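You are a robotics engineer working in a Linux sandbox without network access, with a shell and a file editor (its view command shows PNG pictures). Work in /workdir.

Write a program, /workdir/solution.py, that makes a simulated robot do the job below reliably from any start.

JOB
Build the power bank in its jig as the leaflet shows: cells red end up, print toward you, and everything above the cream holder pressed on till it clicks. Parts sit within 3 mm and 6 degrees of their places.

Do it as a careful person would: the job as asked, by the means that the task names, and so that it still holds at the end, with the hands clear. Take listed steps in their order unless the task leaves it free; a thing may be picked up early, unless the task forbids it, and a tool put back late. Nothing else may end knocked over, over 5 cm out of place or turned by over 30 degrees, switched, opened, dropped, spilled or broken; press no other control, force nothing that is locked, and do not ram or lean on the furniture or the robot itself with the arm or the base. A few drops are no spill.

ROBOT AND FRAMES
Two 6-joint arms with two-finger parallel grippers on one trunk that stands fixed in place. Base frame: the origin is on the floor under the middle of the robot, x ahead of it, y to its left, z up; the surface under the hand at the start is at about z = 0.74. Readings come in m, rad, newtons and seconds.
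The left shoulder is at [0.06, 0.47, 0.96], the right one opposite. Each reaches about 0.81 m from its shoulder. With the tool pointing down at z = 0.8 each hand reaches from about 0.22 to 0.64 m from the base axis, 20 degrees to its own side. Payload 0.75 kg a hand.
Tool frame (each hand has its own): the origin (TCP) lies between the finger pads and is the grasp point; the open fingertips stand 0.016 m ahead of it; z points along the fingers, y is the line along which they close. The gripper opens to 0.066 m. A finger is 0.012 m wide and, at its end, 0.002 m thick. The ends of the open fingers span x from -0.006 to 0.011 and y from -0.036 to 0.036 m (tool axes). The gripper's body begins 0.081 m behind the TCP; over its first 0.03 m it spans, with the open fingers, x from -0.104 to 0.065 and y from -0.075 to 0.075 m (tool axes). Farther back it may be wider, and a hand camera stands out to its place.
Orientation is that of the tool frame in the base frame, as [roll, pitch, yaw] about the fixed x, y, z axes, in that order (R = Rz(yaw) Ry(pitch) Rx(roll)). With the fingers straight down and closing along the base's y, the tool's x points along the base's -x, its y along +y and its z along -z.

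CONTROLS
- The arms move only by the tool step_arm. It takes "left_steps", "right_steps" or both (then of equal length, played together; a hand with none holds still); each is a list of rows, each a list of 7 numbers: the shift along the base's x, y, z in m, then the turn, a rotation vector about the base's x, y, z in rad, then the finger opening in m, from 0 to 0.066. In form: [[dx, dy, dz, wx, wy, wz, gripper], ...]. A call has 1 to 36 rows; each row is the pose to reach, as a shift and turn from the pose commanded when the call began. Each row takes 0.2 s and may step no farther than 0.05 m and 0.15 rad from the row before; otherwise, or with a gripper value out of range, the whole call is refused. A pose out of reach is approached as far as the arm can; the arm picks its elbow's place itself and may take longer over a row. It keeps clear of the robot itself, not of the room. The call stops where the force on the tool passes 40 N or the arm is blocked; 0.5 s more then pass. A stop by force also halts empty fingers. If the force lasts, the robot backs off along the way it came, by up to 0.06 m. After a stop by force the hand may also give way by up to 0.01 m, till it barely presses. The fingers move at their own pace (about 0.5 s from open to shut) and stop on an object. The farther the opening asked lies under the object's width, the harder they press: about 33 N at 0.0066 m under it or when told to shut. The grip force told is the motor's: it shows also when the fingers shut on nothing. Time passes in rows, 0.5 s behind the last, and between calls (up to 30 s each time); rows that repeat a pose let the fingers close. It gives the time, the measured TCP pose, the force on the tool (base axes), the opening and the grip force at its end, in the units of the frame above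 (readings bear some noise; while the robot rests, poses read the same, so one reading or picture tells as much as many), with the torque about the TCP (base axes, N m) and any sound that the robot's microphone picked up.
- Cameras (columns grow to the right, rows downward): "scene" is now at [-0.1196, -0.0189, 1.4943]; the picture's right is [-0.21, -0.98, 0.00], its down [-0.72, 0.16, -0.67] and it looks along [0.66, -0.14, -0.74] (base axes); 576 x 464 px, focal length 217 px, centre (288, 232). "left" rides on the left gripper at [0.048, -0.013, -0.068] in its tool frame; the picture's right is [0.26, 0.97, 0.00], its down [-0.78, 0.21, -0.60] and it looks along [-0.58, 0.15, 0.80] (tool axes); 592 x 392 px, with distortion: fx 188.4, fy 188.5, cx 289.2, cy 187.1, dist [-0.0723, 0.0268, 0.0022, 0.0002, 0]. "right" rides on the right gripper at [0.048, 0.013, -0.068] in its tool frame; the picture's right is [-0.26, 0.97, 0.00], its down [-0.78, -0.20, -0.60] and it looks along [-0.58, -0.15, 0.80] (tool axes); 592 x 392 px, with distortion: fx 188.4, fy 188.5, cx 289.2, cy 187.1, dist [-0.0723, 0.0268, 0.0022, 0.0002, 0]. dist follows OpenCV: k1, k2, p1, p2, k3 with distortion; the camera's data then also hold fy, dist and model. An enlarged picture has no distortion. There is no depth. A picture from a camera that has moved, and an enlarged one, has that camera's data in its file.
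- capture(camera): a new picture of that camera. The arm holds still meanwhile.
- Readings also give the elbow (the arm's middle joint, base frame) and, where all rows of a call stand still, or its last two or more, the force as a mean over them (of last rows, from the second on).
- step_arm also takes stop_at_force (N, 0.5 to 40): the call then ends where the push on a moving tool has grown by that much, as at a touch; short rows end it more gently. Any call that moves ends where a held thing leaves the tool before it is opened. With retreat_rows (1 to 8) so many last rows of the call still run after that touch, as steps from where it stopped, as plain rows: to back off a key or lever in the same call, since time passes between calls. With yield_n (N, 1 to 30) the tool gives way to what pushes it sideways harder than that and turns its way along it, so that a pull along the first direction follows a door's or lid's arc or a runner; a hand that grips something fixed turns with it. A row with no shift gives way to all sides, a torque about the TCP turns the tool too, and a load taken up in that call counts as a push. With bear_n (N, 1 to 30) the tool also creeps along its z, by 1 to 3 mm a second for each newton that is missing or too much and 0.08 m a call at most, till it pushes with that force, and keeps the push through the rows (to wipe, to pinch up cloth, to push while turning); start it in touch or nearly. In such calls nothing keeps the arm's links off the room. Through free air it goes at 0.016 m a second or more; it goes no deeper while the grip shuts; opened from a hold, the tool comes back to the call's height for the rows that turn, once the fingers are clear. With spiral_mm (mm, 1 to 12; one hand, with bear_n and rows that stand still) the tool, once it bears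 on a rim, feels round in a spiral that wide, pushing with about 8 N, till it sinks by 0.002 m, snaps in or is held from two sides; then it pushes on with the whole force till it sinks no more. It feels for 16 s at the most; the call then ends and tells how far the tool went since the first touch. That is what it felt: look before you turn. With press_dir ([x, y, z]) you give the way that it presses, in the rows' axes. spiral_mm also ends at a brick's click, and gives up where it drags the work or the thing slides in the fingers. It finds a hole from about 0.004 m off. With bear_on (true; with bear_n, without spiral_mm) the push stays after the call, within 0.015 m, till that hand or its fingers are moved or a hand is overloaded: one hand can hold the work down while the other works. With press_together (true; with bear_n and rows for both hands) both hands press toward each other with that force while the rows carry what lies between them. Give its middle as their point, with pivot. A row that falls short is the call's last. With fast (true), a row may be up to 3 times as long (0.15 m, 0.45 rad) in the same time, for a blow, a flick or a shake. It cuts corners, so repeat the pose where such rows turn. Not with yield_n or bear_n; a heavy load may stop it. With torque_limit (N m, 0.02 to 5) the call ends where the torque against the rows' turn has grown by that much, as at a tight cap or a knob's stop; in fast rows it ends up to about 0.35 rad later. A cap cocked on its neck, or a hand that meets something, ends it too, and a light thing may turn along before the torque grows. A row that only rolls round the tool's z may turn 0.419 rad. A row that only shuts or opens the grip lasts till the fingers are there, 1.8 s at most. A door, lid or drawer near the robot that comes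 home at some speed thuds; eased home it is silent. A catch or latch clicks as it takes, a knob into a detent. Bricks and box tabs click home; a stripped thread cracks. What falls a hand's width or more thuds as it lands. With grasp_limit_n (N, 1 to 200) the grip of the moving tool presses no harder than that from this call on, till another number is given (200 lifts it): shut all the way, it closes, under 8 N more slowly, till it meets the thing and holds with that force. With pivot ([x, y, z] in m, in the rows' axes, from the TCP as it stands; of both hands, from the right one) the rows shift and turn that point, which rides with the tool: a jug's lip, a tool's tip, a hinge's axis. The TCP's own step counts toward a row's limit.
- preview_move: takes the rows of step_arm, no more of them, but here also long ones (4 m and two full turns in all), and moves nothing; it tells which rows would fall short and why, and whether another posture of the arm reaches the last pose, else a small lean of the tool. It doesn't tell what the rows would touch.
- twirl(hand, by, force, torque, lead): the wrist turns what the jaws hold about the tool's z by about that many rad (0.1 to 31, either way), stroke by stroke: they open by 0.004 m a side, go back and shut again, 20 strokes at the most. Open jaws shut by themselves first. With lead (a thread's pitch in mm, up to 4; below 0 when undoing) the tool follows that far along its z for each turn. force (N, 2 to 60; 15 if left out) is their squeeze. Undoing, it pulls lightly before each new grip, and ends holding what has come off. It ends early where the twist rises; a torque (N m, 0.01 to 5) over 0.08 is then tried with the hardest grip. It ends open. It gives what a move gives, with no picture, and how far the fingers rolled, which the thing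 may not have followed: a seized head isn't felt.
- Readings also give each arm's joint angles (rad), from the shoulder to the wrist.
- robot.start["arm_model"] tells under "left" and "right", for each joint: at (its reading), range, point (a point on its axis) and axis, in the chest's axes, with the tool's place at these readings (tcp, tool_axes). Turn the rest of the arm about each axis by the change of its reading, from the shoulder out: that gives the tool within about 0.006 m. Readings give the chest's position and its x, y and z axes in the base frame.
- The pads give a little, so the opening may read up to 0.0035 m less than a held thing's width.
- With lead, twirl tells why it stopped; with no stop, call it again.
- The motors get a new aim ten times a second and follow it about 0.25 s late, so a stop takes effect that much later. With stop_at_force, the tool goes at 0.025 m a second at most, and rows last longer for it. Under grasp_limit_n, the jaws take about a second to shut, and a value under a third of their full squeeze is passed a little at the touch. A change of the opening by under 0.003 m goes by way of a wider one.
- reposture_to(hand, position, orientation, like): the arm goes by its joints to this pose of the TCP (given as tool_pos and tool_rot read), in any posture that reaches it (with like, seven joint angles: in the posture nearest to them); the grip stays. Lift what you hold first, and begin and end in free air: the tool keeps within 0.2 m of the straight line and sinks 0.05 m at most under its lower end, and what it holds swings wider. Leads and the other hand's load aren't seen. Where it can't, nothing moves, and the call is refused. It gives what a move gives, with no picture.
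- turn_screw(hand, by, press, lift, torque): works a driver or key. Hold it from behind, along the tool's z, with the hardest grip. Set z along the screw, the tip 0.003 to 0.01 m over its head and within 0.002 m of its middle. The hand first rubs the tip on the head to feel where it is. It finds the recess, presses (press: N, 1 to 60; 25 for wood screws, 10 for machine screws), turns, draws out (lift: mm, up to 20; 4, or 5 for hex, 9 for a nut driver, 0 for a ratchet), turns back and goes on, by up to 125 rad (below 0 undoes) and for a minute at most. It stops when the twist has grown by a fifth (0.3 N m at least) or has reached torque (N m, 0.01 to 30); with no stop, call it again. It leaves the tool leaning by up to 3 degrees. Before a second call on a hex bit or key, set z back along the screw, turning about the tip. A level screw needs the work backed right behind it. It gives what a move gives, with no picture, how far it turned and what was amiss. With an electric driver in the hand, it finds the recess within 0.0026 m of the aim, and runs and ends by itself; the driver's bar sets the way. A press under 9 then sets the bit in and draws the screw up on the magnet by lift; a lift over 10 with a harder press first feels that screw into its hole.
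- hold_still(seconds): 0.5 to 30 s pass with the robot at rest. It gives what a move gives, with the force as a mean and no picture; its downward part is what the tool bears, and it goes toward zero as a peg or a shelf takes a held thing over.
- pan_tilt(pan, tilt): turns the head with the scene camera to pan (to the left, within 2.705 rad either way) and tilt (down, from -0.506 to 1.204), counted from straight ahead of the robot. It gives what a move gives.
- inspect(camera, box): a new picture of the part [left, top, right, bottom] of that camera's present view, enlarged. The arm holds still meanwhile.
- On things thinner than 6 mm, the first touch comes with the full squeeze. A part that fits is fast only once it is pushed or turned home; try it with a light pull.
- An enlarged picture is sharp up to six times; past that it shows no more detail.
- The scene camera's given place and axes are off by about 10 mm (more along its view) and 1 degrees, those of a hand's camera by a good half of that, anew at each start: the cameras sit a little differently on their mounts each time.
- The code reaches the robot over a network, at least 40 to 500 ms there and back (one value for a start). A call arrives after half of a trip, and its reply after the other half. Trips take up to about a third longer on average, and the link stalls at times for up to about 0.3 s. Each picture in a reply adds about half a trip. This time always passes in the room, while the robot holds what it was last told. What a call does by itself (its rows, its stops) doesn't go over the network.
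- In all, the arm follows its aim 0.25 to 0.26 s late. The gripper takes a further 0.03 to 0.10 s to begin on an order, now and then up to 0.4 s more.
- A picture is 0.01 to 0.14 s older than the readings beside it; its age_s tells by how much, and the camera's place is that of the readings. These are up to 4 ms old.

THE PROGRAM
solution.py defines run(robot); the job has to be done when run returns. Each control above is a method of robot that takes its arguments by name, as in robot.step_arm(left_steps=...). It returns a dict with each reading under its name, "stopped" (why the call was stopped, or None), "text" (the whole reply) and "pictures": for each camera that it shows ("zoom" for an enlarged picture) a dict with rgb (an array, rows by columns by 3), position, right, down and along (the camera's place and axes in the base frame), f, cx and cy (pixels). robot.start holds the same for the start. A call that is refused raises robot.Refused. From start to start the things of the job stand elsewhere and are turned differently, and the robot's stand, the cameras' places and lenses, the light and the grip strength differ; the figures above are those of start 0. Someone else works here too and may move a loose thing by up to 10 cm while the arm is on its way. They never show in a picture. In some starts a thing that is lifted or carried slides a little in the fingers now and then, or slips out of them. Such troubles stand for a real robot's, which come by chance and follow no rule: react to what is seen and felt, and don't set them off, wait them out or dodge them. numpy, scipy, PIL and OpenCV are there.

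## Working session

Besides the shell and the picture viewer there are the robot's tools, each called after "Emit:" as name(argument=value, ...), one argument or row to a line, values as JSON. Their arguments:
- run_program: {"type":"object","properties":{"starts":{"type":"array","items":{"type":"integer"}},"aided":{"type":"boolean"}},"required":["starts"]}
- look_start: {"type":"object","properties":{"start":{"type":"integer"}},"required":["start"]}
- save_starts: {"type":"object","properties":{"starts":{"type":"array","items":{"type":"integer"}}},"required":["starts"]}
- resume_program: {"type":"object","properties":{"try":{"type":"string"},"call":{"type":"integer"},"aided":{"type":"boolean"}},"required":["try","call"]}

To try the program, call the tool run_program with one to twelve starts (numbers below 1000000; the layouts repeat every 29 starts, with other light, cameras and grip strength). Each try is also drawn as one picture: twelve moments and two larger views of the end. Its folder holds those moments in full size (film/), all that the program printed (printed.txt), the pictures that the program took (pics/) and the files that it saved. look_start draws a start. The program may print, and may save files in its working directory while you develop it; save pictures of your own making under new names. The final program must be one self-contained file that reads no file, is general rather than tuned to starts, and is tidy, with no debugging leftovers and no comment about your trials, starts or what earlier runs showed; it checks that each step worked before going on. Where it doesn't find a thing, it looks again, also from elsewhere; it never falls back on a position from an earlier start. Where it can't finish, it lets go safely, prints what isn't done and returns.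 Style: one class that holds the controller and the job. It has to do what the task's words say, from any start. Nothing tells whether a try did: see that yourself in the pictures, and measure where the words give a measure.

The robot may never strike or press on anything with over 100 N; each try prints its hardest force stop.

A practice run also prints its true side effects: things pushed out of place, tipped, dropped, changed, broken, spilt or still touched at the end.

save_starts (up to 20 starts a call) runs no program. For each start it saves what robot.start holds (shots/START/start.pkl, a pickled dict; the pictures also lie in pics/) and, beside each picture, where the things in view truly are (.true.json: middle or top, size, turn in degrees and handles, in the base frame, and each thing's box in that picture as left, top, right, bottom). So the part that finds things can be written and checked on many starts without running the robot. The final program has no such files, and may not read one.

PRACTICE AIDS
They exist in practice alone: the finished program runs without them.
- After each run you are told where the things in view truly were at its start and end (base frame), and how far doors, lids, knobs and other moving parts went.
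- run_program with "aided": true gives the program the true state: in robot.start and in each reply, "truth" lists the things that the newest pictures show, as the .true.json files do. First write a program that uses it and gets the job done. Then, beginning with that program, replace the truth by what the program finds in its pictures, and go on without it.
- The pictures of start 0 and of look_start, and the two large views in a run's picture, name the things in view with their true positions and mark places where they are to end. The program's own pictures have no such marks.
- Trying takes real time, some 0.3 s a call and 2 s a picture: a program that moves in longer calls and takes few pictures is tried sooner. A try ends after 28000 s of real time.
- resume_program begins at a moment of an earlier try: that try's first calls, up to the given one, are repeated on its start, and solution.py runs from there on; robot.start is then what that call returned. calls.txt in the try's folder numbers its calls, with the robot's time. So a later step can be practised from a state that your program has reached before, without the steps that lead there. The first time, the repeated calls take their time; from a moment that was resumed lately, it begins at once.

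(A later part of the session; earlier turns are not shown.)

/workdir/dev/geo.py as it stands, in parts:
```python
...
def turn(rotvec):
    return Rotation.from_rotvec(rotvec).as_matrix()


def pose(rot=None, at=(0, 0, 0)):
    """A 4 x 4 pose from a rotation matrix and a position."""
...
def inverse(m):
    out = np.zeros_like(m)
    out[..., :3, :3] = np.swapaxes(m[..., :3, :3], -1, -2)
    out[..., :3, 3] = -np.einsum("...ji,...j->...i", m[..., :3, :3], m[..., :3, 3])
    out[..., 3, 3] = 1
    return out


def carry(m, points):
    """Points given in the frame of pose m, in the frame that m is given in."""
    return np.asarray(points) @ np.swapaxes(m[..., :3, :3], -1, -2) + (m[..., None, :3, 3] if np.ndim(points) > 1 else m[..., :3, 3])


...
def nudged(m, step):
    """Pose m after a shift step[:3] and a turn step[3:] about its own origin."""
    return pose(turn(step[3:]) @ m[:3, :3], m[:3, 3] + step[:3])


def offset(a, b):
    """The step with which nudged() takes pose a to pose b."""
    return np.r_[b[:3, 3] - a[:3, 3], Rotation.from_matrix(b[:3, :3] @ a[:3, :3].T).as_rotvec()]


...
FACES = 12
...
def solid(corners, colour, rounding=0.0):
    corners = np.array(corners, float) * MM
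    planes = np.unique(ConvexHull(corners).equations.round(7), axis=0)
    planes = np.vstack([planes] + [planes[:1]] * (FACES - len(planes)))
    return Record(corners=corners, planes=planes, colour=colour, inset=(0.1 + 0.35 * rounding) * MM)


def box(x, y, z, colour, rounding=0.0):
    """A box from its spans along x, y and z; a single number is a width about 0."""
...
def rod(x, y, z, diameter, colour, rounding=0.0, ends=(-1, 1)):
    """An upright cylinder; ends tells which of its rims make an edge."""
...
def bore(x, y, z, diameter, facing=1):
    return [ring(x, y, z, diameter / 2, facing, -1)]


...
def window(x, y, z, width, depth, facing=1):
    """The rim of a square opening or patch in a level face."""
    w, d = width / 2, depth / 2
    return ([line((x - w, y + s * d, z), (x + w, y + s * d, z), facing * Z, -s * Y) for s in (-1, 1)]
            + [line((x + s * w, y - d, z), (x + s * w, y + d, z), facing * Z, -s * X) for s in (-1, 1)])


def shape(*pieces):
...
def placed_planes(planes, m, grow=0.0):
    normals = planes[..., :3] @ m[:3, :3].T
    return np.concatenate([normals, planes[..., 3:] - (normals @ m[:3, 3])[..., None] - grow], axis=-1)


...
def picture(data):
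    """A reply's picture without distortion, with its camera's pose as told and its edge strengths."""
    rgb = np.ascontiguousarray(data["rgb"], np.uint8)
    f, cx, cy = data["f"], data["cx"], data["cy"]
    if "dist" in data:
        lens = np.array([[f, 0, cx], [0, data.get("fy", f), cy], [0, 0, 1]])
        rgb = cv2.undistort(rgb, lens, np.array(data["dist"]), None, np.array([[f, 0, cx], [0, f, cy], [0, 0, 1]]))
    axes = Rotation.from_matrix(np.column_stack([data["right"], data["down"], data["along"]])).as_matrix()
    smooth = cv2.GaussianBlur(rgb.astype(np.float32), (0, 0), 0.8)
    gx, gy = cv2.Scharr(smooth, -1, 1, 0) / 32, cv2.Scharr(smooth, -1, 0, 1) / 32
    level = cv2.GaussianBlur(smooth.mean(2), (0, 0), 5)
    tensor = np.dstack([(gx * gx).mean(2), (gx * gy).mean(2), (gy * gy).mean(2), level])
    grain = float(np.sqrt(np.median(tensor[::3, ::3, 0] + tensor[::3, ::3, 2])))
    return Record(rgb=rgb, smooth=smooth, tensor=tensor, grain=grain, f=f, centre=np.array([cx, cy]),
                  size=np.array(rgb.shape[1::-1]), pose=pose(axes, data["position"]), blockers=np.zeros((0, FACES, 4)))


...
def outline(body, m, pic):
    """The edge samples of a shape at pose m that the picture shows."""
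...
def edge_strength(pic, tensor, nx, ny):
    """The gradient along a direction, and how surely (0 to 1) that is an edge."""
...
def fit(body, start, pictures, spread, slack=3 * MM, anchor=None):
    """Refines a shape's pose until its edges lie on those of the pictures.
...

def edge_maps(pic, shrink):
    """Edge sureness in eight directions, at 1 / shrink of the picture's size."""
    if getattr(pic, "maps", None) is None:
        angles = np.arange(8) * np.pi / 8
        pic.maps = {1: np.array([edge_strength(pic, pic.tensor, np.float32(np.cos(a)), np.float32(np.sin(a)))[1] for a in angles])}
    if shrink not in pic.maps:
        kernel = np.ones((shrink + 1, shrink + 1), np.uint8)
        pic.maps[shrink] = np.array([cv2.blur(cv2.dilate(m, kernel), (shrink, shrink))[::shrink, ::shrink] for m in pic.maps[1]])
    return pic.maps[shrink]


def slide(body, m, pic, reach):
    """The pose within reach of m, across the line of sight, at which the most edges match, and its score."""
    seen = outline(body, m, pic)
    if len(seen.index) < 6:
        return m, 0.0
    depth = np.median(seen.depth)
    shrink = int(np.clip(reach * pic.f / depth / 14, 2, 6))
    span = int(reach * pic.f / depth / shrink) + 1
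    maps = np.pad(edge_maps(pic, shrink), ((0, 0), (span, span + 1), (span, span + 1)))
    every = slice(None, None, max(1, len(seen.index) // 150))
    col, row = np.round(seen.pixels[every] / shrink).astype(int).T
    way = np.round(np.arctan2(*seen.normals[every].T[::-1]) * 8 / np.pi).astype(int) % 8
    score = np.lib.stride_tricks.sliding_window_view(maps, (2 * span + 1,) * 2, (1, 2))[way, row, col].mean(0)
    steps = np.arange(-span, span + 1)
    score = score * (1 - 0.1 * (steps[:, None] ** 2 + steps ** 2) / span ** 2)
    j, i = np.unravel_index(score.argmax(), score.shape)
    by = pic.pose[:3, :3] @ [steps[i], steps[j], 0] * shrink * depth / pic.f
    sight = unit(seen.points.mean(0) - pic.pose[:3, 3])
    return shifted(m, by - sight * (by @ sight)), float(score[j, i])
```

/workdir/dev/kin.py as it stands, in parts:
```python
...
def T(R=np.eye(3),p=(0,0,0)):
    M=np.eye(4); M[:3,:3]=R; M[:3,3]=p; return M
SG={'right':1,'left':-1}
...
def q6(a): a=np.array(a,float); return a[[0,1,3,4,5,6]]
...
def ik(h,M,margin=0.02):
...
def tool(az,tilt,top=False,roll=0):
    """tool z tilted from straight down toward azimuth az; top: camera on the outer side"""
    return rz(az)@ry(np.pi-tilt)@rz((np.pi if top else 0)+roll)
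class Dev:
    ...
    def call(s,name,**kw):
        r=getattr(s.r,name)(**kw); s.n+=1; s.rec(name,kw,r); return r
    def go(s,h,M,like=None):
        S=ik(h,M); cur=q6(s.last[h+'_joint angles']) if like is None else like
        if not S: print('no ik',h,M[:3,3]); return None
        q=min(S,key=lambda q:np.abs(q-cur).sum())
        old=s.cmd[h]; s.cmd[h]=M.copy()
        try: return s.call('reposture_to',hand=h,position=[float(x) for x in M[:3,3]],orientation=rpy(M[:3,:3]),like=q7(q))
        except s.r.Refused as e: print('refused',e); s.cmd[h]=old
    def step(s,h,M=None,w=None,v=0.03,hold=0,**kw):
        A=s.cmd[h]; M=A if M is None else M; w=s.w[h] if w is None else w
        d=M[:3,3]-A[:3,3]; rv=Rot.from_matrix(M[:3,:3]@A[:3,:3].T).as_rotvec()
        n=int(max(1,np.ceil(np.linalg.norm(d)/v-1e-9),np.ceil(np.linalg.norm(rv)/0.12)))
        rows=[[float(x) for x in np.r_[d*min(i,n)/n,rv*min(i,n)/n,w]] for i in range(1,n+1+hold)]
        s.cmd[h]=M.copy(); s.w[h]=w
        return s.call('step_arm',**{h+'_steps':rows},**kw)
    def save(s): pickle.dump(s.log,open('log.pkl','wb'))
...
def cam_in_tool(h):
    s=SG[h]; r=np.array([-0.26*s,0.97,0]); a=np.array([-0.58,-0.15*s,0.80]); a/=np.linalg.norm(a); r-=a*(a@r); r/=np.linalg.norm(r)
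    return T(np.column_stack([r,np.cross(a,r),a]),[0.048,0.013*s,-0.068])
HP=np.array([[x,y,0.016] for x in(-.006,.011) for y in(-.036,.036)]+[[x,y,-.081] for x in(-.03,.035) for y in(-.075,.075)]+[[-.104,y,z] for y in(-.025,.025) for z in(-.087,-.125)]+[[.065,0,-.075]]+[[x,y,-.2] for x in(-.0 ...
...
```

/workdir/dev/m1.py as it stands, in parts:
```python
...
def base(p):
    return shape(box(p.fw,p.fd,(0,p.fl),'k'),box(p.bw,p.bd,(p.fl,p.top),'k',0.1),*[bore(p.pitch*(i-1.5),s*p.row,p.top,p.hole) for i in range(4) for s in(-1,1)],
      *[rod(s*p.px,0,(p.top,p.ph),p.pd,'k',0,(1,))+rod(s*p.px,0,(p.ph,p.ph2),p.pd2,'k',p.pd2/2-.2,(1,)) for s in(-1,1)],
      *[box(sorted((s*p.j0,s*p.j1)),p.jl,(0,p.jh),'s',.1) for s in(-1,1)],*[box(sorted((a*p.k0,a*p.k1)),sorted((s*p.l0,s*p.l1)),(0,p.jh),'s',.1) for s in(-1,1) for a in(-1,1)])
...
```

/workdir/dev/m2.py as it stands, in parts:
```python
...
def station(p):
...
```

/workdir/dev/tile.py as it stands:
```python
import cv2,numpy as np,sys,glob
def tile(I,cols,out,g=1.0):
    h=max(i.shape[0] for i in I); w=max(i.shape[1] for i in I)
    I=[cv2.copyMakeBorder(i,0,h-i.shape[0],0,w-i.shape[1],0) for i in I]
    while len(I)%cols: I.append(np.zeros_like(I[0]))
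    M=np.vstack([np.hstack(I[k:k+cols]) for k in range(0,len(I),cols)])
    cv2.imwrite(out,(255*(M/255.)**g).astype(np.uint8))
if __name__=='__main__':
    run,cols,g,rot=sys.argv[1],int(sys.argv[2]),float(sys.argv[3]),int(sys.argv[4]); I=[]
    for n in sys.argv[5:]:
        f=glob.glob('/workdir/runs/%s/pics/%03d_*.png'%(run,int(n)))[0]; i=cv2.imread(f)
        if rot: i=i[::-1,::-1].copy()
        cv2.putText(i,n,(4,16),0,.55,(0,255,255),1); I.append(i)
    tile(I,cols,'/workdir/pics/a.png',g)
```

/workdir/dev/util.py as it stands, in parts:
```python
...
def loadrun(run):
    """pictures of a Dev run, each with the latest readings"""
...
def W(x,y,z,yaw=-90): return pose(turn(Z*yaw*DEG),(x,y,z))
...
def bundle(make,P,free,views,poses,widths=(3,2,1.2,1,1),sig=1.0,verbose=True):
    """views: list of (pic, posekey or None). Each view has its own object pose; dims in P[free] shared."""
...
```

View /workdir/pics/a.png

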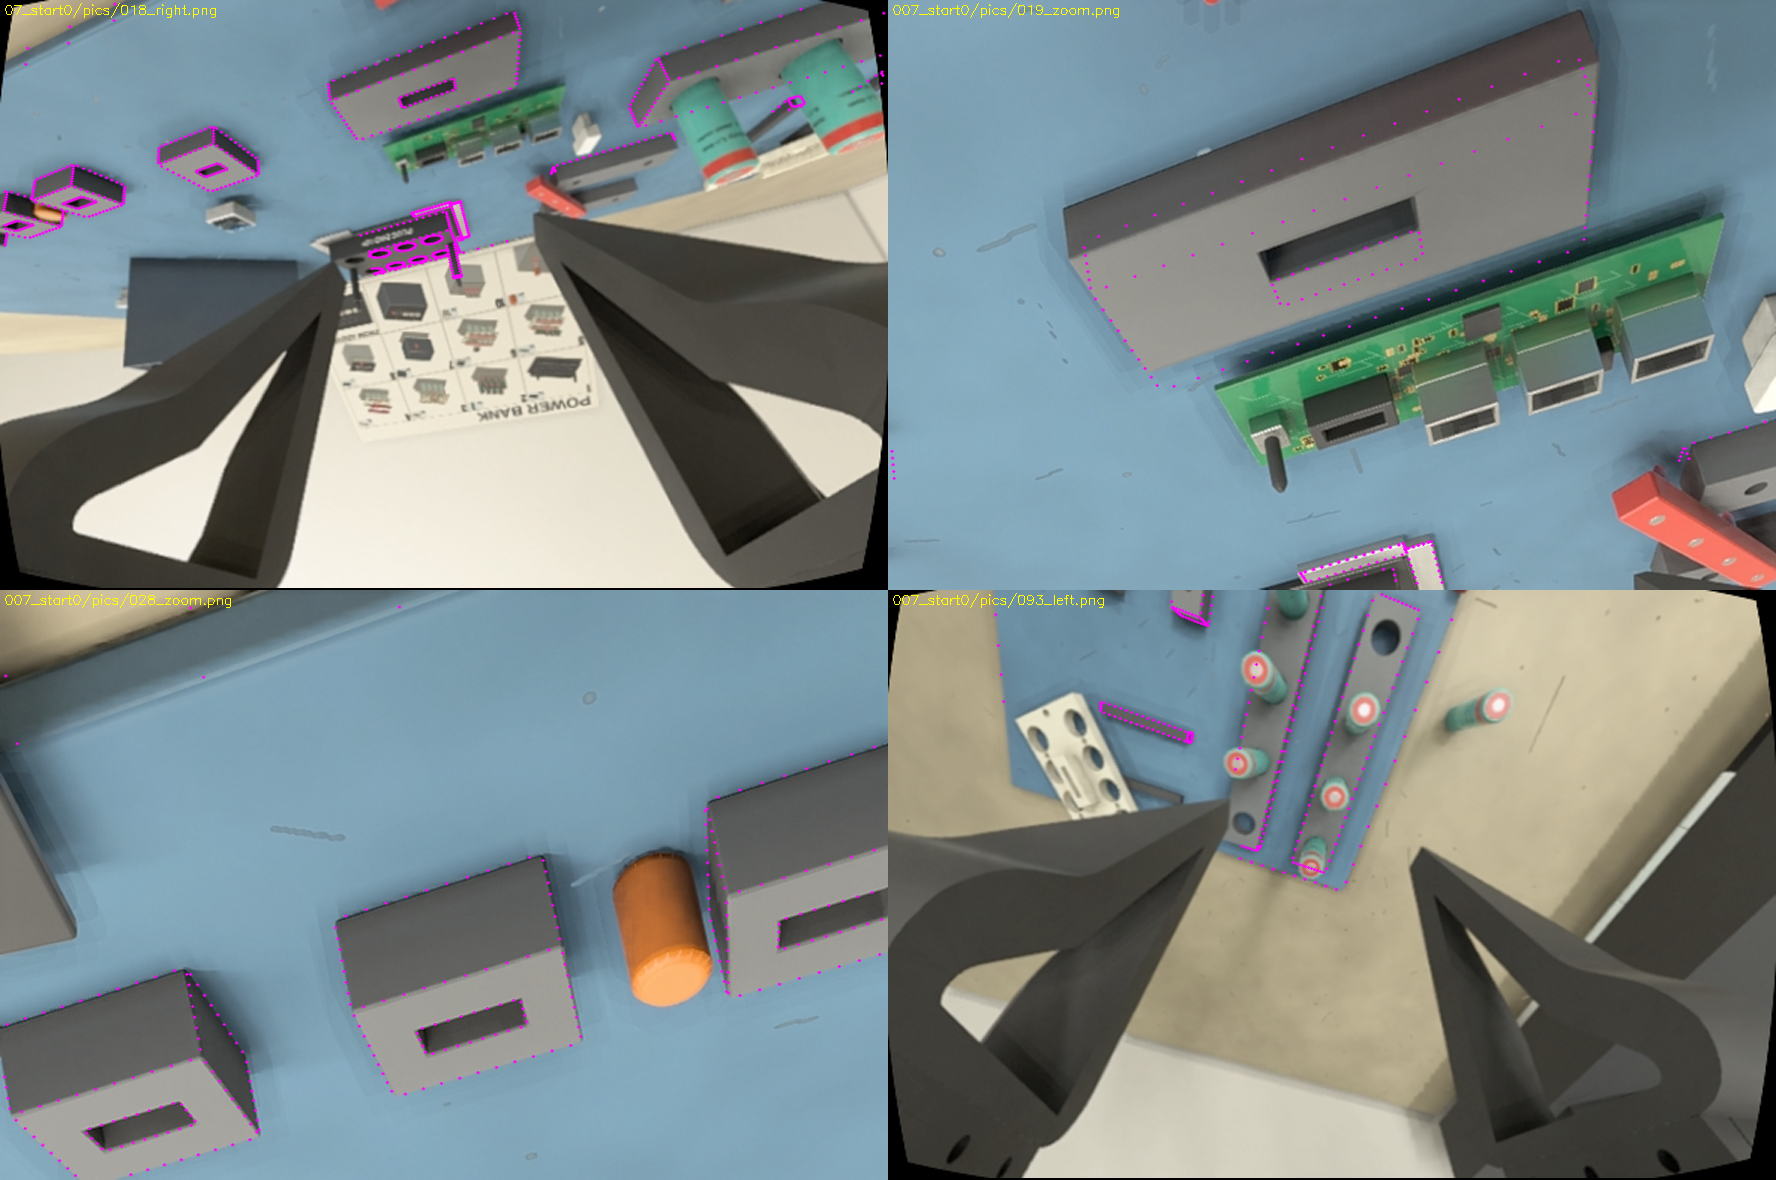

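```bash
cd /workdir/dev; cat > e3.py <<'EOF'
def run(robot):
    D=Dev(robot); rng=np.random.default_rng(int(abs(robot.start['right_tool_pos'][0])*1e4))
    D.go('left',T(tool(0,0),(0.33,0.52,1.1)))
    for h in ('right','left'):
        s=SG[h]; K=cam_in_tool(h)
        D.go(h,T(tool(0,0),(0.36,-0.25*s,0.9)))
        for w in (.066,.04,.02,.006):
            D.step(h,w=w,hold=3); D.call('inspect',camera=h,box=[0,0,592,392] if w==.066 else [148,100,444,296])
        D.step(h,w=.066,hold=2)
        Ms=[]
        while len(Ms)<22:
            P=np.array([rng.uniform(.35,.66),rng.uniform(-.3,.15) if s>0 else rng.uniform(-.1,.33),rng.uniform(.87,1.02)])
            M=T(tool(rng.uniform(-np.pi,np.pi),rng.uniform(0,1.2),False,rng.uniform(-np.pi,np.pi)),P)
            if (HP@M[2,:3]+M[2,3]).min()<.86 or (HP@M[0,:3]+M[0,3]).max()>0.73: continue
            S=ik(h,M,.1)
            if not S or S[0][2]<.3 or abs(S[0][4])<.3: continue
            C=M@K; n=0
            for X in [(.62,-.065,.76),(.62,-.065,.76),(.46,0,.76),(.46,-.11,.76),(.45,-.22,.76),(.48,.22,.76),(.61,.125,.76)]:
                l=(np.array(X)-C[:3,3])@C[:3,:3]
                n+= l[2]>0 and abs(l[0]/l[2])<1.2 and -.85<l[1]/l[2]<-.1
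            if n>=4: Ms.append((S[0],M))
        cur=q6(D.last[h+'_joint angles'])
        while Ms:
            i=int(np.argmin([np.abs(q-cur).sum() for q,_ in Ms])); cur,M=Ms.pop(i)
            if D.go(h,M,cur) is None: continue
            D.call('hold_still',seconds=.5); D.call('capture',camera=h)
        if h=='right':
            M=T(tool(.6,.8,True,.5),(.62,-.065,.89)); D.go(h,M); D.call('hold_still',seconds=.5); D.call('inspect',camera=h,box=[110,20,480,265])
            for ax in range(3):
                for d in (1,1,1,1,1,1,-1,-1,-1,-1,-1,-1):
                    M=M.copy(); M[ax,3]+=d*.001; D.step(h,M)
                D.call('inspect',camera=h,box=[110,20,480,265])
            for i in range(4): D.call('hold_still',seconds=1)
            for d in ([0,0,.01],[0,0,-.01],[0,.01,0],[0,-.01,0],[-.01,0,0],[.01,0,0]):
                M=M.copy(); M[:3,3]+=d; D.step(h,M); D.call('inspect',camera=h,box=[110,20,480,265]); D.call('hold_still',seconds=1)
        D.go(h,T(tool(0,0),(0.33,-0.52*s,1.1)))
    D.save()
EOF
cat kin.py e3.py > ../solution.py
```

```text
(no output)
```

Emit:
run_program(
  starts=[0,2,7],
)

```text
start 0: the program ran to its end; ended at 204 s after 219 calls; force stops 0; side effects: none; picture: runs/008_start0/film.png
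truly, at the start (base frame, m): teal battery cell middle [0.448, 0.295, 0.78], turned 90.0 degrees; teal battery cell middle [0.448, 0.243, 0.78], turned 130.0 degrees; teal battery cell middle [0.448, 0.191, 0.78], turned 170.0 degrees; teal battery cell middle [0.374, 0.163, 0.772], turned 9.0 degrees; teal battery cell middle [0.546, 0.315, 0.78], turned -15.0 degrees; teal battery cell middle [0.513, 0.243, 0.78], turned -70.0 degrees; teal battery cell middle [0.513, 0.191, 0.78], turned -30.0 degrees; teal battery cell middle [0.513, 0.139, 0.78], turned 10.0 degrees; cream cell holder middle [0.653, 0.305, 0.762], turned 123.0 degrees; red contact rail middle [0.599, 0.088, 0.76], turned -146.0 degrees; red contact rail middle [0.41, 0.046, 0.754], turned 97.0 degrees; green charge board middle [0.5, 0.022, 0.76], turned -90.0 degrees; white charge display middle [0.501, -0.138, 0.756], turned 88.0 degrees; grey case shell middle [0.594, -0.244, 0.792], turned 44.0 degrees; black case lid middle [0.376, -0.318, 0.755], turned 83.0 degrees; orange button cap middle [0.453, -0.2, 0.755], turned -141.0 degrees
truly, at the end (base frame, m): teal battery cell middle [0.448, 0.295, 0.78], turned 90.0 degrees; teal battery cell middle [0.448, 0.243, 0.78], turned 130.0 degrees; teal battery cell middle [0.448, 0.191, 0.78], turned 170.0 degrees; teal battery cell middle [0.374, 0.163, 0.772], turned 9.0 degrees; teal battery cell middle [0.546, 0.315, 0.78], turned -15.0 degrees; teal battery cell middle [0.513, 0.243, 0.78], turned -70.0 degrees; teal battery cell middle [0.513, 0.191, 0.78], turned -30.0 degrees; teal battery cell middle [0.513, 0.139, 0.78], turned 10.0 degrees; cream cell holder middle [0.653, 0.305, 0.762], turned 123.0 degrees; red contact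 rail middle [0.599, 0.088, 0.76], turned -146.0 degrees; red contact rail middle [0.41, 0.046, 0.754], turned 97.0 degrees; green charge board middle [0.5, 0.022, 0.76], turned -90.0 degrees; white charge display middle [0.501, -0.138, 0.756], turned 88.0 degrees; grey case shell middle [0.594, -0.244, 0.792], turned 44.0 degrees; black case lid middle [0.376, -0.318, 0.755], turned 83.0 degrees; orange button cap middle [0.453, -0.2, 0.755], turned -141.0 degrees

start 2: the program ran to its end; ended at 263 s after 219 calls; force stops 0; side effects: none; picture: runs/008_start2/film.png
truly, at the start (base frame, m): teal battery cell middle [0.338, 0.352, 0.772], turned -177.0 degrees; teal battery cell middle [0.448, 0.243, 0.78], turned 130.0 degrees; teal battery cell middle [0.305, 0.192, 0.772], turned -135.0 degrees; teal battery cell middle [0.351, 0.022, 0.772], turned -81.0 degrees; teal battery cell middle [0.534, 0.376, 0.749], turned -180.0 degrees; teal battery cell middle [0.513, 0.243, 0.78], turned -70.0 degrees; teal battery cell middle [0.513, 0.191, 0.78], turned -30.0 degrees; teal battery cell middle [0.545, 0.142, 0.78], turned -145.0 degrees; cream cell holder middle [0.608, 0.27, 0.763], turned -90.0 degrees; red contact rail middle [0.552, 0.225, 0.754], turned -93.0 degrees; red contact rail middle [0.68, 0.13, 0.754], turned 118.0 degrees; green charge board middle [0.388, -0.068, 0.752], turned -97.0 degrees; white charge display middle [0.509, -0.052, 0.756], turned -120.0 degrees; grey case shell middle [0.579, -0.209, 0.792], turned 39.0 degrees; black case lid middle [0.654, -0.368, 0.759], turned 8.0 degrees; white dust plug middle [0.424, -0.273, 0.758], turned 38.0 degrees
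truly, at the end (base frame, m): teal battery cell middle [0.338, 0.352, 0.772], turned -177.0 degrees; teal battery cell middle [0.448, 0.243, 0.78], turned 130.0 degrees; teal battery cell middle [0.305, 0.192, 0.772], turned -135.0 degrees; teal battery cell middle [0.351, 0.022, 0.772], turned -81.0 degrees; teal battery cell middle [0.534, 0.376, 0.749], turned -180.0 degrees; teal battery cell middle [0.513, 0.243, 0.78], turned -70.0 degrees; teal battery cell middle [0.513, 0.191, 0.78], turned -30.0 degrees; teal battery cell middle [0.545, 0.142, 0.78], turned -145.0 degrees; cream cell holder middle [0.608, 0.27, 0.763], turned -90.0 degrees; red contact rail middle [0.552, 0.225, 0.754], turned -93.0 degrees; red contact rail middle [0.68, 0.13, 0.754], turned 118.0 degrees; green charge board middle [0.388, -0.068, 0.752], turned -97.0 degrees; white charge display middle [0.509, -0.052, 0.756], turned -120.0 degrees; grey case shell middle [0.579, -0.209, 0.792], turned 39.0 degrees; black case lid middle [0.654, -0.368, 0.759], turned 8.0 degrees; white dust plug middle [0.424, -0.273, 0.758], turned 38.0 degrees

start 7: the program ran to its end; ended at 216 s after 219 calls; force stops 0; side effects: none; picture: runs/008_start7/film.png
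truly, at the start (base frame, m): teal battery cell middle [0.411, 0.348, 0.772], turned -6.0 degrees; teal battery cell middle [0.448, 0.243, 0.78], turned 130.0 degrees; teal battery cell middle [0.448, 0.191, 0.78], turned 170.0 degrees; teal battery cell middle [0.396, 0.124, 0.772], turned 116.0 degrees; teal battery cell middle [0.513, 0.295, 0.78], turned -110.0 degrees; teal battery cell middle [0.675, 0.261, 0.78], turned 55.0 degrees; teal battery cell middle [0.513, 0.191, 0.78], turned -30.0 degrees; teal battery cell middle [0.513, 0.139, 0.78], turned 10.0 degrees; cream cell holder middle [0.608, 0.27, 0.763], turned -90.0 degrees; red contact rail middle [0.416, 0.043, 0.754], turned 72.0 degrees; red contact rail middle [0.597, 0.36, 0.75], turned -9.0 degrees; green charge board middle [0.498, 0.017, 0.76], turned -90.0 degrees; white charge display middle [0.524, -0.144, 0.756], turned 14.0 degrees; grey case shell middle [0.628, -0.235, 0.792], turned -90.0 degrees; black case lid middle [0.48, -0.345, 0.759], turned 155.0 degrees; orange button cap middle [0.505, -0.104, 0.755], turned 153.0 degrees
truly, at the end (base frame, m): teal battery cell middle [0.411, 0.348, 0.772], turned -6.0 degrees; teal battery cell middle [0.448, 0.243, 0.78], turned 130.0 degrees; teal battery cell middle [0.448, 0.191, 0.78], turned 170.0 degrees; teal battery cell middle [0.396, 0.124, 0.772], turned 116.0 degrees; teal battery cell middle [0.513, 0.295, 0.78], turned -110.0 degrees; teal battery cell middle [0.675, 0.261, 0.78], turned 55.0 degrees; teal battery cell middle [0.513, 0.191, 0.78], turned -30.0 degrees; teal battery cell middle [0.513, 0.139, 0.78], turned 10.0 degrees; cream cell holder middle [0.608, 0.27, 0.763], turned -90.0 degrees; red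 contact rail middle [0.416, 0.043, 0.754], turned 72.0 degrees; red contact rail middle [0.597, 0.36, 0.75], turned -9.0 degrees; green charge board middle [0.498, 0.017, 0.76], turned -90.0 degrees; white charge display middle [0.524, -0.144, 0.756], turned 14.0 degrees; grey case shell middle [0.628, -0.235, 0.792], turned -90.0 degrees; black case lid middle [0.48, -0.345, 0.759], turned 155.0 degrees; orange button cap middle [0.505, -0.104, 0.755], turned 153.0 degrees
```

```bash
cd /workdir/dev
cat > t3.py <<'EOF'
from util import *
from kin import q6,pose as rpose,ik
for run in ('008_start0','008_start2'):
    L=pickle.load(open('../runs/%s/log.pkl'%run,'rb'))
    i=[k for k,e in enumerate(L) if e['call']=='inspect' and e['kw']['box'][0]==110][0]
    print(run); M0=L[i]['cmd']['right']
    for e in L[i-2:i+63]:
        if 'right_tool_pos' in e:
            M=rpose(e,'right'); c=e['cmd']['right']
            if run=='008_start0' or e['n']%3==0: print(e['call'][:4],(offset(M0,c)[:3]*1e3).round(0).astype(int),(offset(M0,M)[:3]*1e3).round(1),((q6(e['right_joint angles'])-ik('right',c)[0])*1e3).round(0).astype(int),e['right_force'])
EOF
python3 t3.py
```

```text
008_start0
repo [0 0 0] [-0.3 -4.3 -9.5] [-5 10  5  1  0  1] [1.4, 1.1, 2.5]
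hold [0 0 0] [ -0.2  -4.7 -10.3] [-5 12  6 -4  0  1] [-1.8, -2.0, 2.2]
step [1 0 0] [ -0.4  -4.5 -12.3] [-4 11 13 -6 -3  3] [-6.5, -4.3, 2.0]
step [2 0 0] [ -0.6  -4.8 -14. ] [-3 10 19 -8 -4  6] [-7.5, -6.2, 1.7]
step [3 0 0] [ -0.1  -4.2 -15.3] [-2 12 16 -8  0  7] [-10.4, -6.3, 1.2]
step [4 0 0] [ -0.2  -4.1 -15.2] [-1 10 22 -8 -3  8] [-10.5, -6.9, 0.2]
step [5 0 0] [  0.3  -3.4 -15. ] [ 0  8 24 -8 -2  9] [-11.0, -6.9, 1.7]
step [6 0 0] [  1.5  -2.5 -15.3] [ 1 11 19 -8 -2  7] [-10.3, -7.8, 0.8]
step [5 0 0] [  1.8  -2.3 -15. ] [ 0 15 12 -6 -1  7] [-0.1, 0.0, 0.8]
step [4 0 0] [  1.8  -2.3 -15.1] [-1 18  5 -5  2  2] [-1.7, -0.4, 1.0]
step [3 0 0] [  1.9  -2.2 -15.1] [-2 22 -1 -3  4  2] [3.1, 1.3, 1.8]
step [2 0 0] [  0.6  -3.2 -18.6] [-3 25  2 -1  1 -1] [6.3, 3.9, 0.1]
step [1 0 0] [ -0.3  -3.9 -20.8] [-4 28  1 -1  3 -4] [7.2, 5.1, -0.9]
step [0 0 0] [ -1.7  -5.2 -25. ] [-5 32  6 -4 -1 -6] [9.0, 5.6, -1.6]
step [0 1 0] [ -1.9  -5.1 -25. ] [-4 29 11 -4 -3 -4] [0.1, 0.1, -1.1]
step [0 2 0] [ -2.9  -4.5 -24.9] [-4 27 16 -4 -2 -5] [-4.7, -4.9, -1.9]
step [0 3 0] [ -2.4  -4.2 -23.8] [-5 24 18 -2 -3 -6] [-4.9, -5.0, -1.2]
step [0 4 0] [ -1.7  -2.6 -21. ] [-5 22 13 -4  0 -5] [-6.6, -5.6, 0.1]
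step [0 5 0] [ -2.3  -1.3 -20.1] [-5 19 16 -3  0 -4] [-7.2, -6.1, -0.3]
step [0 6 0] [ -2.3  -0.7 -19.3] [-5 17 18 -3 -3 -5] [-7.0, -7.2, 0.3]
step [0 5 0] [ -2.3  -0.6 -19.2] [-3 19 13 -5  0 -2] [-5.1, -3.2, 0.5]
step [0 4 0] [ -2.3  -0.4 -19.1] [-2 22  8 -7  2  1] [0.2, 0.2, 1.1]
step [0 3 0] [ -2.4  -0.2 -19.1] [ 0 24  4 -7  4  3] [4.6, 3.7, 0.4]
step [0 2 0] [ -2.9  -0.4 -20.4] [ 1 27  2 -8  3  6] [5.8, 5.9, -1.0]
step [0 1 0] [ -3.5  -0.6 -21.8] [ 3 29  3 -9  2  7] [7.9, 6.5, -0.9]
step [0 0 0] [ -4.5  -0.9 -24. ] [ 4 32  5 -7  0  5] [7.6, 7.9, -1.0]
step [0 0 1] [ -4.5  -1.  -24. ] [ 4 33  6 -7 -2  5] [3.9, 5.8, -1.4]
step [0 0 2] [ -4.5  -1.  -24. ] [ 4 34  7 -7 -4  5] [9.9, 7.8, -2.1]
step [0 0 3] [ -4.7  -1.2 -24.1] [ 4 35  9 -7 -6  6] [8.9, 7.0, -3.2]
step [0 0 4] [ -5.2  -1.4 -24.4] [ 4 36 10 -7 -3  6] [4.4, 3.1, -2.9]
step [0 0 5] [ -5.3  -1.6 -24.4] [ 4 37 12 -7 -4  6] [3.9, 3.1, -3.1]
step [0 0 6] [ -5.5  -1.7 -24.4] [ 4 38 13 -7 -6  6] [5.9, 3.6, -3.5]
step [0 0 5] [ -5.4  -1.8 -24.2] [ 4 37 12 -7 -4  6] [4.6, 5.3, -3.5]
step [0 0 4] [ -5.3  -1.7 -24. ] [ 2 36 10 -7 -2  6] [7.9, 5.9, -2.7]
step [0 0 3] [ -5.1  -1.9 -23.9] [ 2 33  9 -6  0  6] [7.5, 6.0, -1.9]
step [0 0 2] [ -5.   -1.8 -23.7] [ 2 31  8 -7  2  5] [5.5, 3.9, -1.2]
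step [0 0 1] [ -4.6  -1.6 -23.2] [ 2 30  7 -7  0  5] [9.4, 7.8, -1.2]
step [0 0 0] [ -4.5  -1.5 -22.9] [ 2 29  6 -7  0  5] [6.2, 5.4, -0.5]
hold [0 0 0] [ -4.5  -1.6 -22.9] [ 2 29  8 -7 -1  5] [5.7, 3.8, -0.3]
hold [0 0 0] [ -4.5  -1.6 -22.9] [ 2 29  8 -7 -1  5] [4.9, 3.9, -1.0]
hold [0 0 0] [ -4.5  -1.7 -22.8] [ 2 29  8 -7 -1  5] [4.5, 3.8, 0.0]
hold [0 0 0] [ -4.5  -1.8 -22.8] [ 2 29  8 -7 -1  5] [3.9, 3.3, -1.0]
step [ 0  0 10] [ -6.3  -3.  -23.7] [ 2 39 16 -6 -2  5] [-0.7, 1.0, -4.7]
hold [ 0  0 10] [ -6.   -3.  -22.9] [ 2 39 14 -6  0  5] [0.0, 0.0, -3.5]
step [0 0 0] [ -3.7  -1.4 -20. ] [ 2 27  3 -6  4  3] [6.0, 5.2, -0.1]
hold [0 0 0] [ -3.7  -1.4 -20. ] [ 2 27  3 -6  2  3] [6.2, 5.0, -0.2]
step [ 0 10  0] [ -2.8   4.1 -14.7] [-4  8 24 -5 -3 -3] [-9.8, -8.3, 1.9]
hold [ 0 10  0] [ -3.    4.9 -15.1] [-4  8 22 -5 -3 -1] [-8.4, -7.4, 1.0]
step [0 0 0] [ -5.4   0.1 -25.6] [ 6 34  5 -9  0  8] [8.6, 7.9, -2.4]
hold [0 0 0] [ -5.1  -1.  -25.9] [ 4 34  6 -9  0  8] [8.9, 7.4, -0.8]
step [-10   0   0] [-11.1  -5.8 -29.3] [-5 44  0 -3  5 -4] [11.4, 7.9, -2.7]
hold [-10   0   0] [-11.6  -5.5 -29.2] [-5 42  1 -5  3 -2] [9.9, 7.9, -3.5]
step [0 0 0] [ -6.3  -0.4 -14.6] [  6  10  20 -11  -3  12] [-10.7, -6.7, 0.3]
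hold [0 0 0] [ -6.   -0.4 -14.9] [  6  12  17 -11  -1  10] [-9.7, -6.9, 0.9]
repo [-290 -455  210] [-287.4 -454.7  204.4] [ 3 17  2  0 -6 -7] [4.5, -0.5, 2.3]
008_start2
repo [0 0 0] [ -3.5  -4.8 -15.5] [-3 12 19 -2 -1  6] [-11.5, -6.9, 0.9]
step [1 0 0] [ -3.4  -4.3 -15.2] [-2  9 20  1 -1  3] [-11.3, -7.9, 0.4]
step [4 0 0] [ -1.4  -2.2 -15.9] [ 1 11 18  2  1  2] [-11.7, -7.8, 1.1]
step [5 0 0] [  0.1  -1.2 -16.1] [ 2 15 12  5  3  2] [-9.2, -6.3, 0.9]
step [2 0 0] [  0.   -2.6 -18.2] [-1 27 -3 -3  8 -3] [6.3, 4.3, 0.5]
step [0 3 0] [ -2.4  -4.2 -23.4] [-5 24 14  0  4 -4] [-2.5, -3.6, -1.2]
step [0 6 0] [ -2.1  -0.9 -18.9] [-7 17 14 -1  6 -4] [-8.7, -8.1, -0.1]
step [0 3 0] [ -2.4   0.3 -18.4] [ 0 24  0 -6  9  6] [5.0, 4.0, 0.2]
step [0 0 0] [ -4.2  -0.8 -23.1] [ 4 32 -1 -7  7  8] [8.2, 7.7, 0.2]
step [0 0 2] [ -4.5  -0.9 -23.1] [ 4 34  1 -4  3  5] [6.6, 5.9, -1.8]
step [0 0 5] [ -5.6  -1.3 -23.7] [ 4 37  7 -3  3  4] [5.1, 5.3, -3.2]
step [0 0 4] [ -5.4  -1.7 -22.9] [ 2 36  5 -3  7  4] [8.0, 5.6, -2.8]
step [0 0 1] [ -4.7  -1.4 -22.5] [ 2 30  4 -4  5  3] [6.8, 4.5, 0.1]
hold [0 0 0] [ -4.7  -1.6 -22.4] [ 2 29  5 -4  7  3] [6.2, 3.6, 0.1]
hold [0 0 0] [ -4.5  -1.7 -22.1] [ 2 29  6 -4  4  3] [5.8, 4.3, -0.5]
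hold [ 0  0 10] [ -6.4  -3.4 -23.5] [ 2 39 16 -4  2  3] [0.1, 0.7, -3.6]
hold [0 0 0] [ -4.3  -1.9 -21.1] [ 2 27  5 -4  7  3] [2.2, 2.8, 0.3]
hold [ 0 10  0] [ -2.5   4.2 -17. ] [-6 15 15 -1  3 -3] [-11.5, -8.8, 0.8]
hold [0 0 0] [ -5.4   0.2 -27.7] [ 6 41 -2 -6  7  6] [10.1, 8.3, -1.9]
hold [-10   0   0] [-10.4  -4.7 -29.8] [ -5  50 -14  -1  14  -2] [11.9, 8.0, -2.3]
hold [0 0 0] [ -5.    0.5 -15.8] [ 6 20 -1 -6 11  5] [-8.5, -5.0, 1.4]
```

```bash
cd /workdir/dev; python3 - <<'EOF'
s=open('geo.py').read()
s=s[:s.index('def edge_maps')]+'''def edge_maps(pic, shrink):
    """Edge sureness in eight directions, at 1 / shrink of the picture's size."""
    if not pic.maps:
        angles = np.arange(8, dtype=np.float32) * np.float32(np.pi / 8)
        pic.maps[1] = [edge_strength(pic, pic.tensor, np.cos(a), np.sin(a))[1] for a in angles]
    if shrink not in pic.maps:
        kernel = np.ones((shrink | 1, shrink | 1), np.uint8)
        maps = np.array([cv2.blur(cv2.dilate(m, kernel), kernel.shape)[::shrink, ::shrink] for m in pic.maps[1]])
        pic.maps[shrink] = np.pad(maps, ((0, 0), (1, 1), (1, 1)), constant_values=0.2)
    return pic.maps[shrink]


def search(body, start, pic, cover, tries=1500):
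    """Poses, best first, whose edges match the picture; cover is the covariance of the start's error."""
    seen = outline(body, start, pic)
    if len(seen.index) < 6:
        return [start]
    every = slice(None, None, max(1, len(seen.index) // 110))
    points, normals = seen.points[every], seen.normals[every]
    way = np.round(np.arctan2(normals[:, 1], normals[:, 0]) * 8 / np.pi).astype(int) % 8
    values, vectors = np.linalg.eigh(cover)
    root = vectors * np.sqrt(np.maximum(values, 0))
    random = np.random.default_rng(0)
    arms = ((points - start[:3, 3]) @ pic.pose[:3, :3]).astype(np.float32)
    origin = (start[:3, 3] - pic.pose[:3, 3]) @ pic.pose[:3, :3]

    def pixels_after(draws):
        steps = (draws @ root.T).reshape(-1, 2, 3) @ pic.pose[:3, :3]
        local = turn(steps[:, 1]).astype(np.float32) @ arms.T + (origin + steps[:, 0]).astype(np.float32)[..., None]
        return local[:, :2] / np.maximum(local[:, 2:], 1e-3) * np.float32(pic.f) + pic.centre.astype(np.float32)[:, None]

    blur = np.sqrt(np.median(np.square(pixels_after(np.eye(6)) - seen.pixels[every].T).sum((0, 1))))
    best, scale = np.zeros((1, 6)), 1.2
    for _ in range(4):
        shrink = int(min((2, 3, 5, 8), key=lambda s: abs(s - blur * scale / 4)))
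        draws = np.vstack([best, best[random.integers(len(best), size=tries)] + scale * random.normal(size=(tries, 6))])
        maps = edge_maps(pic, shrink)
        col, row = np.moveaxis((pixels_after(draws) / shrink + 1.5).astype(np.int32), 1, 0)
        score = maps[way, np.clip(row, 0, maps.shape[1] - 1), np.clip(col, 0, maps.shape[2] - 1)].mean(1)
        best = draws[np.argsort(0.003 * np.square(draws).sum(1) - score)[:25]]
        if blur * scale < 4:
            break
        scale, tries = 0.4 * scale, max(tries // 2, 400)
    spots, kept = pixels_after(best), []
    for i in range(len(best)):
        if all(np.abs(spots[i] - spots[k]).mean() > 2.5 for k in kept):
            kept.append(i)
    return [nudged(start, root @ best[i]) for i in kept[:3]]


def covariance(spread):
    return np.diag(np.square(spread)) if np.ndim(spread) == 1 else spread


def about(cover, m, centre):
    """A covariance of shifts and turns about a centre, as one about the origin of pose m."""
    lever = np.eye(6)
    lever[:3, 3:] = np.cross(np.eye(3), m[:3, 3] - centre).T
    return lever @ covariance(cover) @ lever.T


def locate(body, start, pic, cover, tries=1500):
    """Searches about the start for the shape in the picture and fits it there."""
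    cover = covariance(cover)
    distance = np.linalg.norm(carry(start, body.corners.mean(0)) - pic.pose[:3, 3])
    prior = np.linalg.inv(cover)
    fits = [fit(body, m, [pic], prior, 5 * min(distance, 0.3) / pic.f, start) for m in search(body, start, pic, cover, tries)]
    return max(fits, key=lambda f: f.match)
'''
s=s.replace('blockers=np.zeros((0, FACES, 4)))','blockers=np.zeros((0, FACES, 4)), maps={})')
open('geo.py','w').write(s)
EOF
cat > stat.py <<'EOF'
EOF
rm stat.py; cat > station.py <<'EOF'
from util import *
from kin import q6,pose as rpose
def c(x,w): return (x-w/2,x+w/2)
BASE=shape(box(116,68,(3.6,22),'k',0.1),*[bore(26*(i-1.5),s*22,22,19.05) for i in range(4) for s in(-1,1)],
      *[rod(s*52.5,0,(22,56),7.6,'k',0,(1,)) for s in(-1,1)],
      *[box(sorted((s*63.6,s*72)),84,(3,3.3),'s',.1) for s in(-1,1)],*[box(sorted((a*30,a*63.6)),sorted((s*38.9,s*46)),(3,3.3),'s',.1) for s in(-1,1) for a in(-1,1)])
def stationf(p):
    return shape(box(116,68,(3.6,p.top),'k',0.1),*[bore(26*(i-1.5),s*22,p.top,19.05) for i in range(4) for s in(-1,1)],
      *[rod(s*52.5,0,(p.top,p.top+34),7.6,'k',0,(1,)) for s in(-1,1)],
      *[box(sorted((s*63.6,s*72)),84,(p.jh-.3,p.jh),'s',.1) for s in(-1,1)],*[box(sorted((a*30,a*63.6)),sorted((s*38.9,s*46)),(p.jh-.3,p.jh),'s',.1) for s in(-1,1) for a in(-1,1)],
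      box((p.mx0,p.mx1),(p.my0,p.my1),(-8,-.1),'b',1.0),
      *[box(c(p.rx,p.rl),c(y,p.rw),(0,p.rh),'g',.3) for y in(p.ry0,p.ry1)],
      *[box(c(p.nx,p.nl),c(y,p.nw),(0,p.nh),'g',.3)+bore(p.nx-p.np,y,p.nh,p.nd)+bore(p.nx+p.np,y,p.nh,p.nd) for y in(p.ny0,p.ny1)],
      box(c(p.bx,p.bl),c(p.by,p.bw),(0,p.bh),'g',.3),window(p.bx,p.by,p.bh,p.bsl,p.bsw),
      box(c(p.dx,p.dl),c(p.by,p.dw),(0,p.dh),'g',.3),window(p.dx,p.by,p.dh,p.dsl,p.dsw),
      *[box(c(x,p.pl),c(p.py,p.pw),(0,p.ph),'g',.3)+window(x,p.py,p.ph,p.psl,p.psw) for x in(p.px-p.pp,p.px,p.px+p.pp)],
      *[box(c(p.hx+s*p.hp,p.hw),c(p.hy,p.hl),(0,p.hh),'k',.3) for s in(-1,1)])
SP=dict(top=22,jh=3.3,mx0=-400,mx1=400,my0=-215,my1=105,rx=-282,rl=196,rw=32,rh=16,ry0=-110,ry1=-175,nx=-190,nl=84,nw=20,nh=14,ny0=20,ny1=-40,np=26,nd=6,bx=-70,bl=80,by=-160,bw=26,bh=10,bsl=25.2,bsw=5.6,dx=45,dl=32,dw=26,dh=10,dsl=14,dsw=5.2,px=160,pp=45,py=-170,pl=26,pw=20,ph=12,psl=13.4,psw=5.6,hx=-335,hp=26,hw=7,hy=-15,hl=70,hh=7)
ST=stationf(Record(**SP)); JW=W(.6225,-.065,.748)
def fingers(h,M,w):
    return np.array([placed_planes(solid([(x,s*(w*500+y),z) for x,y,z in [(-7,0,17),(9,0,17),(-7,3,17),(9,3,17),(-30,2,-55),(33,2,-55),(-30,26,-45),(33,26,-45)]],'k').planes,M,0.006) for s in(-1,1)])
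EOF
cat > m3.py <<'EOF'
from station import *
import time
out={}; V=[];ps=[]
for run in ('008_start0','008_start2','008_start7'):
    R=loadrun(run); t0=time.time(); out[run]=[]
    for k,p in R.items():
        if p.zoom and abs(p.f-300)>15: continue
        p.blockers=fingers(p.cam,rpose(p.read,p.cam),.066)
        r=locate(ST,JW,p,about([.008]*3+[.035]*3,JW,p.pose[:3,3]),3000); p.maps={}
        true=JW@inverse(r.pose)@p.pose
        out[run].append(dict(k=k,cam=p.cam,zoom=p.zoom,told=p.told,true=true,match=r.match,seen=r.seen,read=p.read,info=r.information,m=r.pose))
        if r.match>.6 and not p.zoom and len(V)<70: V.append(p); ps.append(r.pose)
    print(run,time.time()-t0,len(out[run]),np.round([o['match'] for o in out[run]],2))
pickle.dump(out,open('cal.pkl','wb'))
P=bundle(stationf,SP,list(SP),V,ps,widths=(1.5,1,1),sig=1)
EOF
export OMP_NUM_THREADS=1; time python3 m3.py | cut -c1-1200 | grep -v '^ 0.. 0'
```

```text
008_start0 2.7833175659179688 54 [0.78 0.71 0.64 0.7  0.65 0.69 0.71 0.61 0.61 0.6  0.61 0.62 0.64 0.63
 0.66 0.69 0.81 0.76 0.82 0.71 0.67 0.73 0.82 0.85 0.83 0.83 0.82 0.83
 0.83 0.82 0.81 0.82 0.74 0.66 0.67 0.63 0.59 0.51 0.78 0.67 0.79 0.67
 0.69 0.57 0.74 0.61 0.68 0.63 0.65 0.66 0.65 0.72 0.69 0.59]
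008_start2 2.5299878120422363 54 [0.74 0.77 0.71 0.66 0.64 0.75 0.68 0.73 0.76 0.6  0.65 0.68 0.7  0.73
 0.77 0.76 0.64 0.79 0.76 0.6  0.58 0.53 0.83 0.83 0.82 0.83 0.82 0.83
 0.83 0.82 0.84 0.83 0.63 0.53 0.67 0.69 0.62 0.66 0.58 0.62 0.68 0.75
 0.7  0.65 0.7  0.64 0.62 0.62 0.68 0.67 0.61 0.68 0.54 0.76]
008_start7 2.4251325130462646 54 [0.73 0.65 0.79 0.66 0.63 0.78 0.64 0.39 0.54 0.66 0.56 0.79 0.68 0.66
 0.71 0.83 0.79 0.72 0.7  0.73 0.62 0.71 0.82 0.82 0.82 0.83 0.83 0.82
 0.82 0.83 0.82 0.84 0.72 0.61 0.64 0.65 0.64 0.81 0.74 0.65 0.63 0.65
 0.51 0.54 0.64 0.59 0.59 0.7  0.51 0.75 0.68 0.67 0.59 0.7 ]
top=22.66(0.04) jh=3.75(0.04) mx0=-400.15(0.14) mx1=401.18(0.18) my0=-215.45(0.05) my1=105.01(0.07) rx=-282.25(0.08) rl=196.15(0.10) rw=32.30(0.04) rh=16.05(0.05) ry0=-110.06(0.04) ry1=-175.22(0.05) nx=-190.22(0.05) nl=84.01(0.07) nw=20.24(0.04) nh=14.16(0.05) ny0=20.03(0.04) ny1=-40.04(0.04) np=26.00(0.05) nd=5.52(0.08) bx=-70.10(0.04) bl=80.14(0.06) by=-160.28(0.04) bw=26.13(0.04) bh=10.53(0.05) bsl=25.16(0.11) bsw=5.97(0.06) dx=44.96(0.04) dl=31.98(0.05) dw=25.90(0.05) dh=10.31(0.05) dsl=13.99(0.12) dsw=5.28(0.06) px=160.20(0.05) pp=45.07(0.03) py=-170.28(0.04) pl=26.02(0.04) pw=19.91(0.03) ph=12.35(0.05) psl=13.24(0.07) psw=5.62(0.04) hx=-335.10(0.11) hp=26.12(0.04) hw=7.51(0.10) hy=-14.53(0.09) hl=70.55(0.15) hh=7.50(0.09) rms [0.28 0.27 0.31 0.29 0.27 0.33 0.27 0.29 0.32 0.34 0.32 0.33 0.31 0.31
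 0.29 0.3  0.27 0.28 0.24 0.31 0.31 0.31 0.24 0.35 0.29 0.32 0.24 0.34
 0.28 0.36 0.36 0.33 0.37 0.34 0.32 0.34 0.31 0.28 0.3  0.33 0.35 0.33
 0.27 0.32 0.34 0.31 0.34 0.27 0.27 0.32 0.32 0.3  0.34 0.28 0.27 0.28
 0.29 0.28 0.26 0.34 0.38 0.32 0.32 0.38 0.39 0.39 0.38 0.35 0.33 0.4 ]
real	0m22.536s
user	0m21.005s
sys	0m1.498s
```

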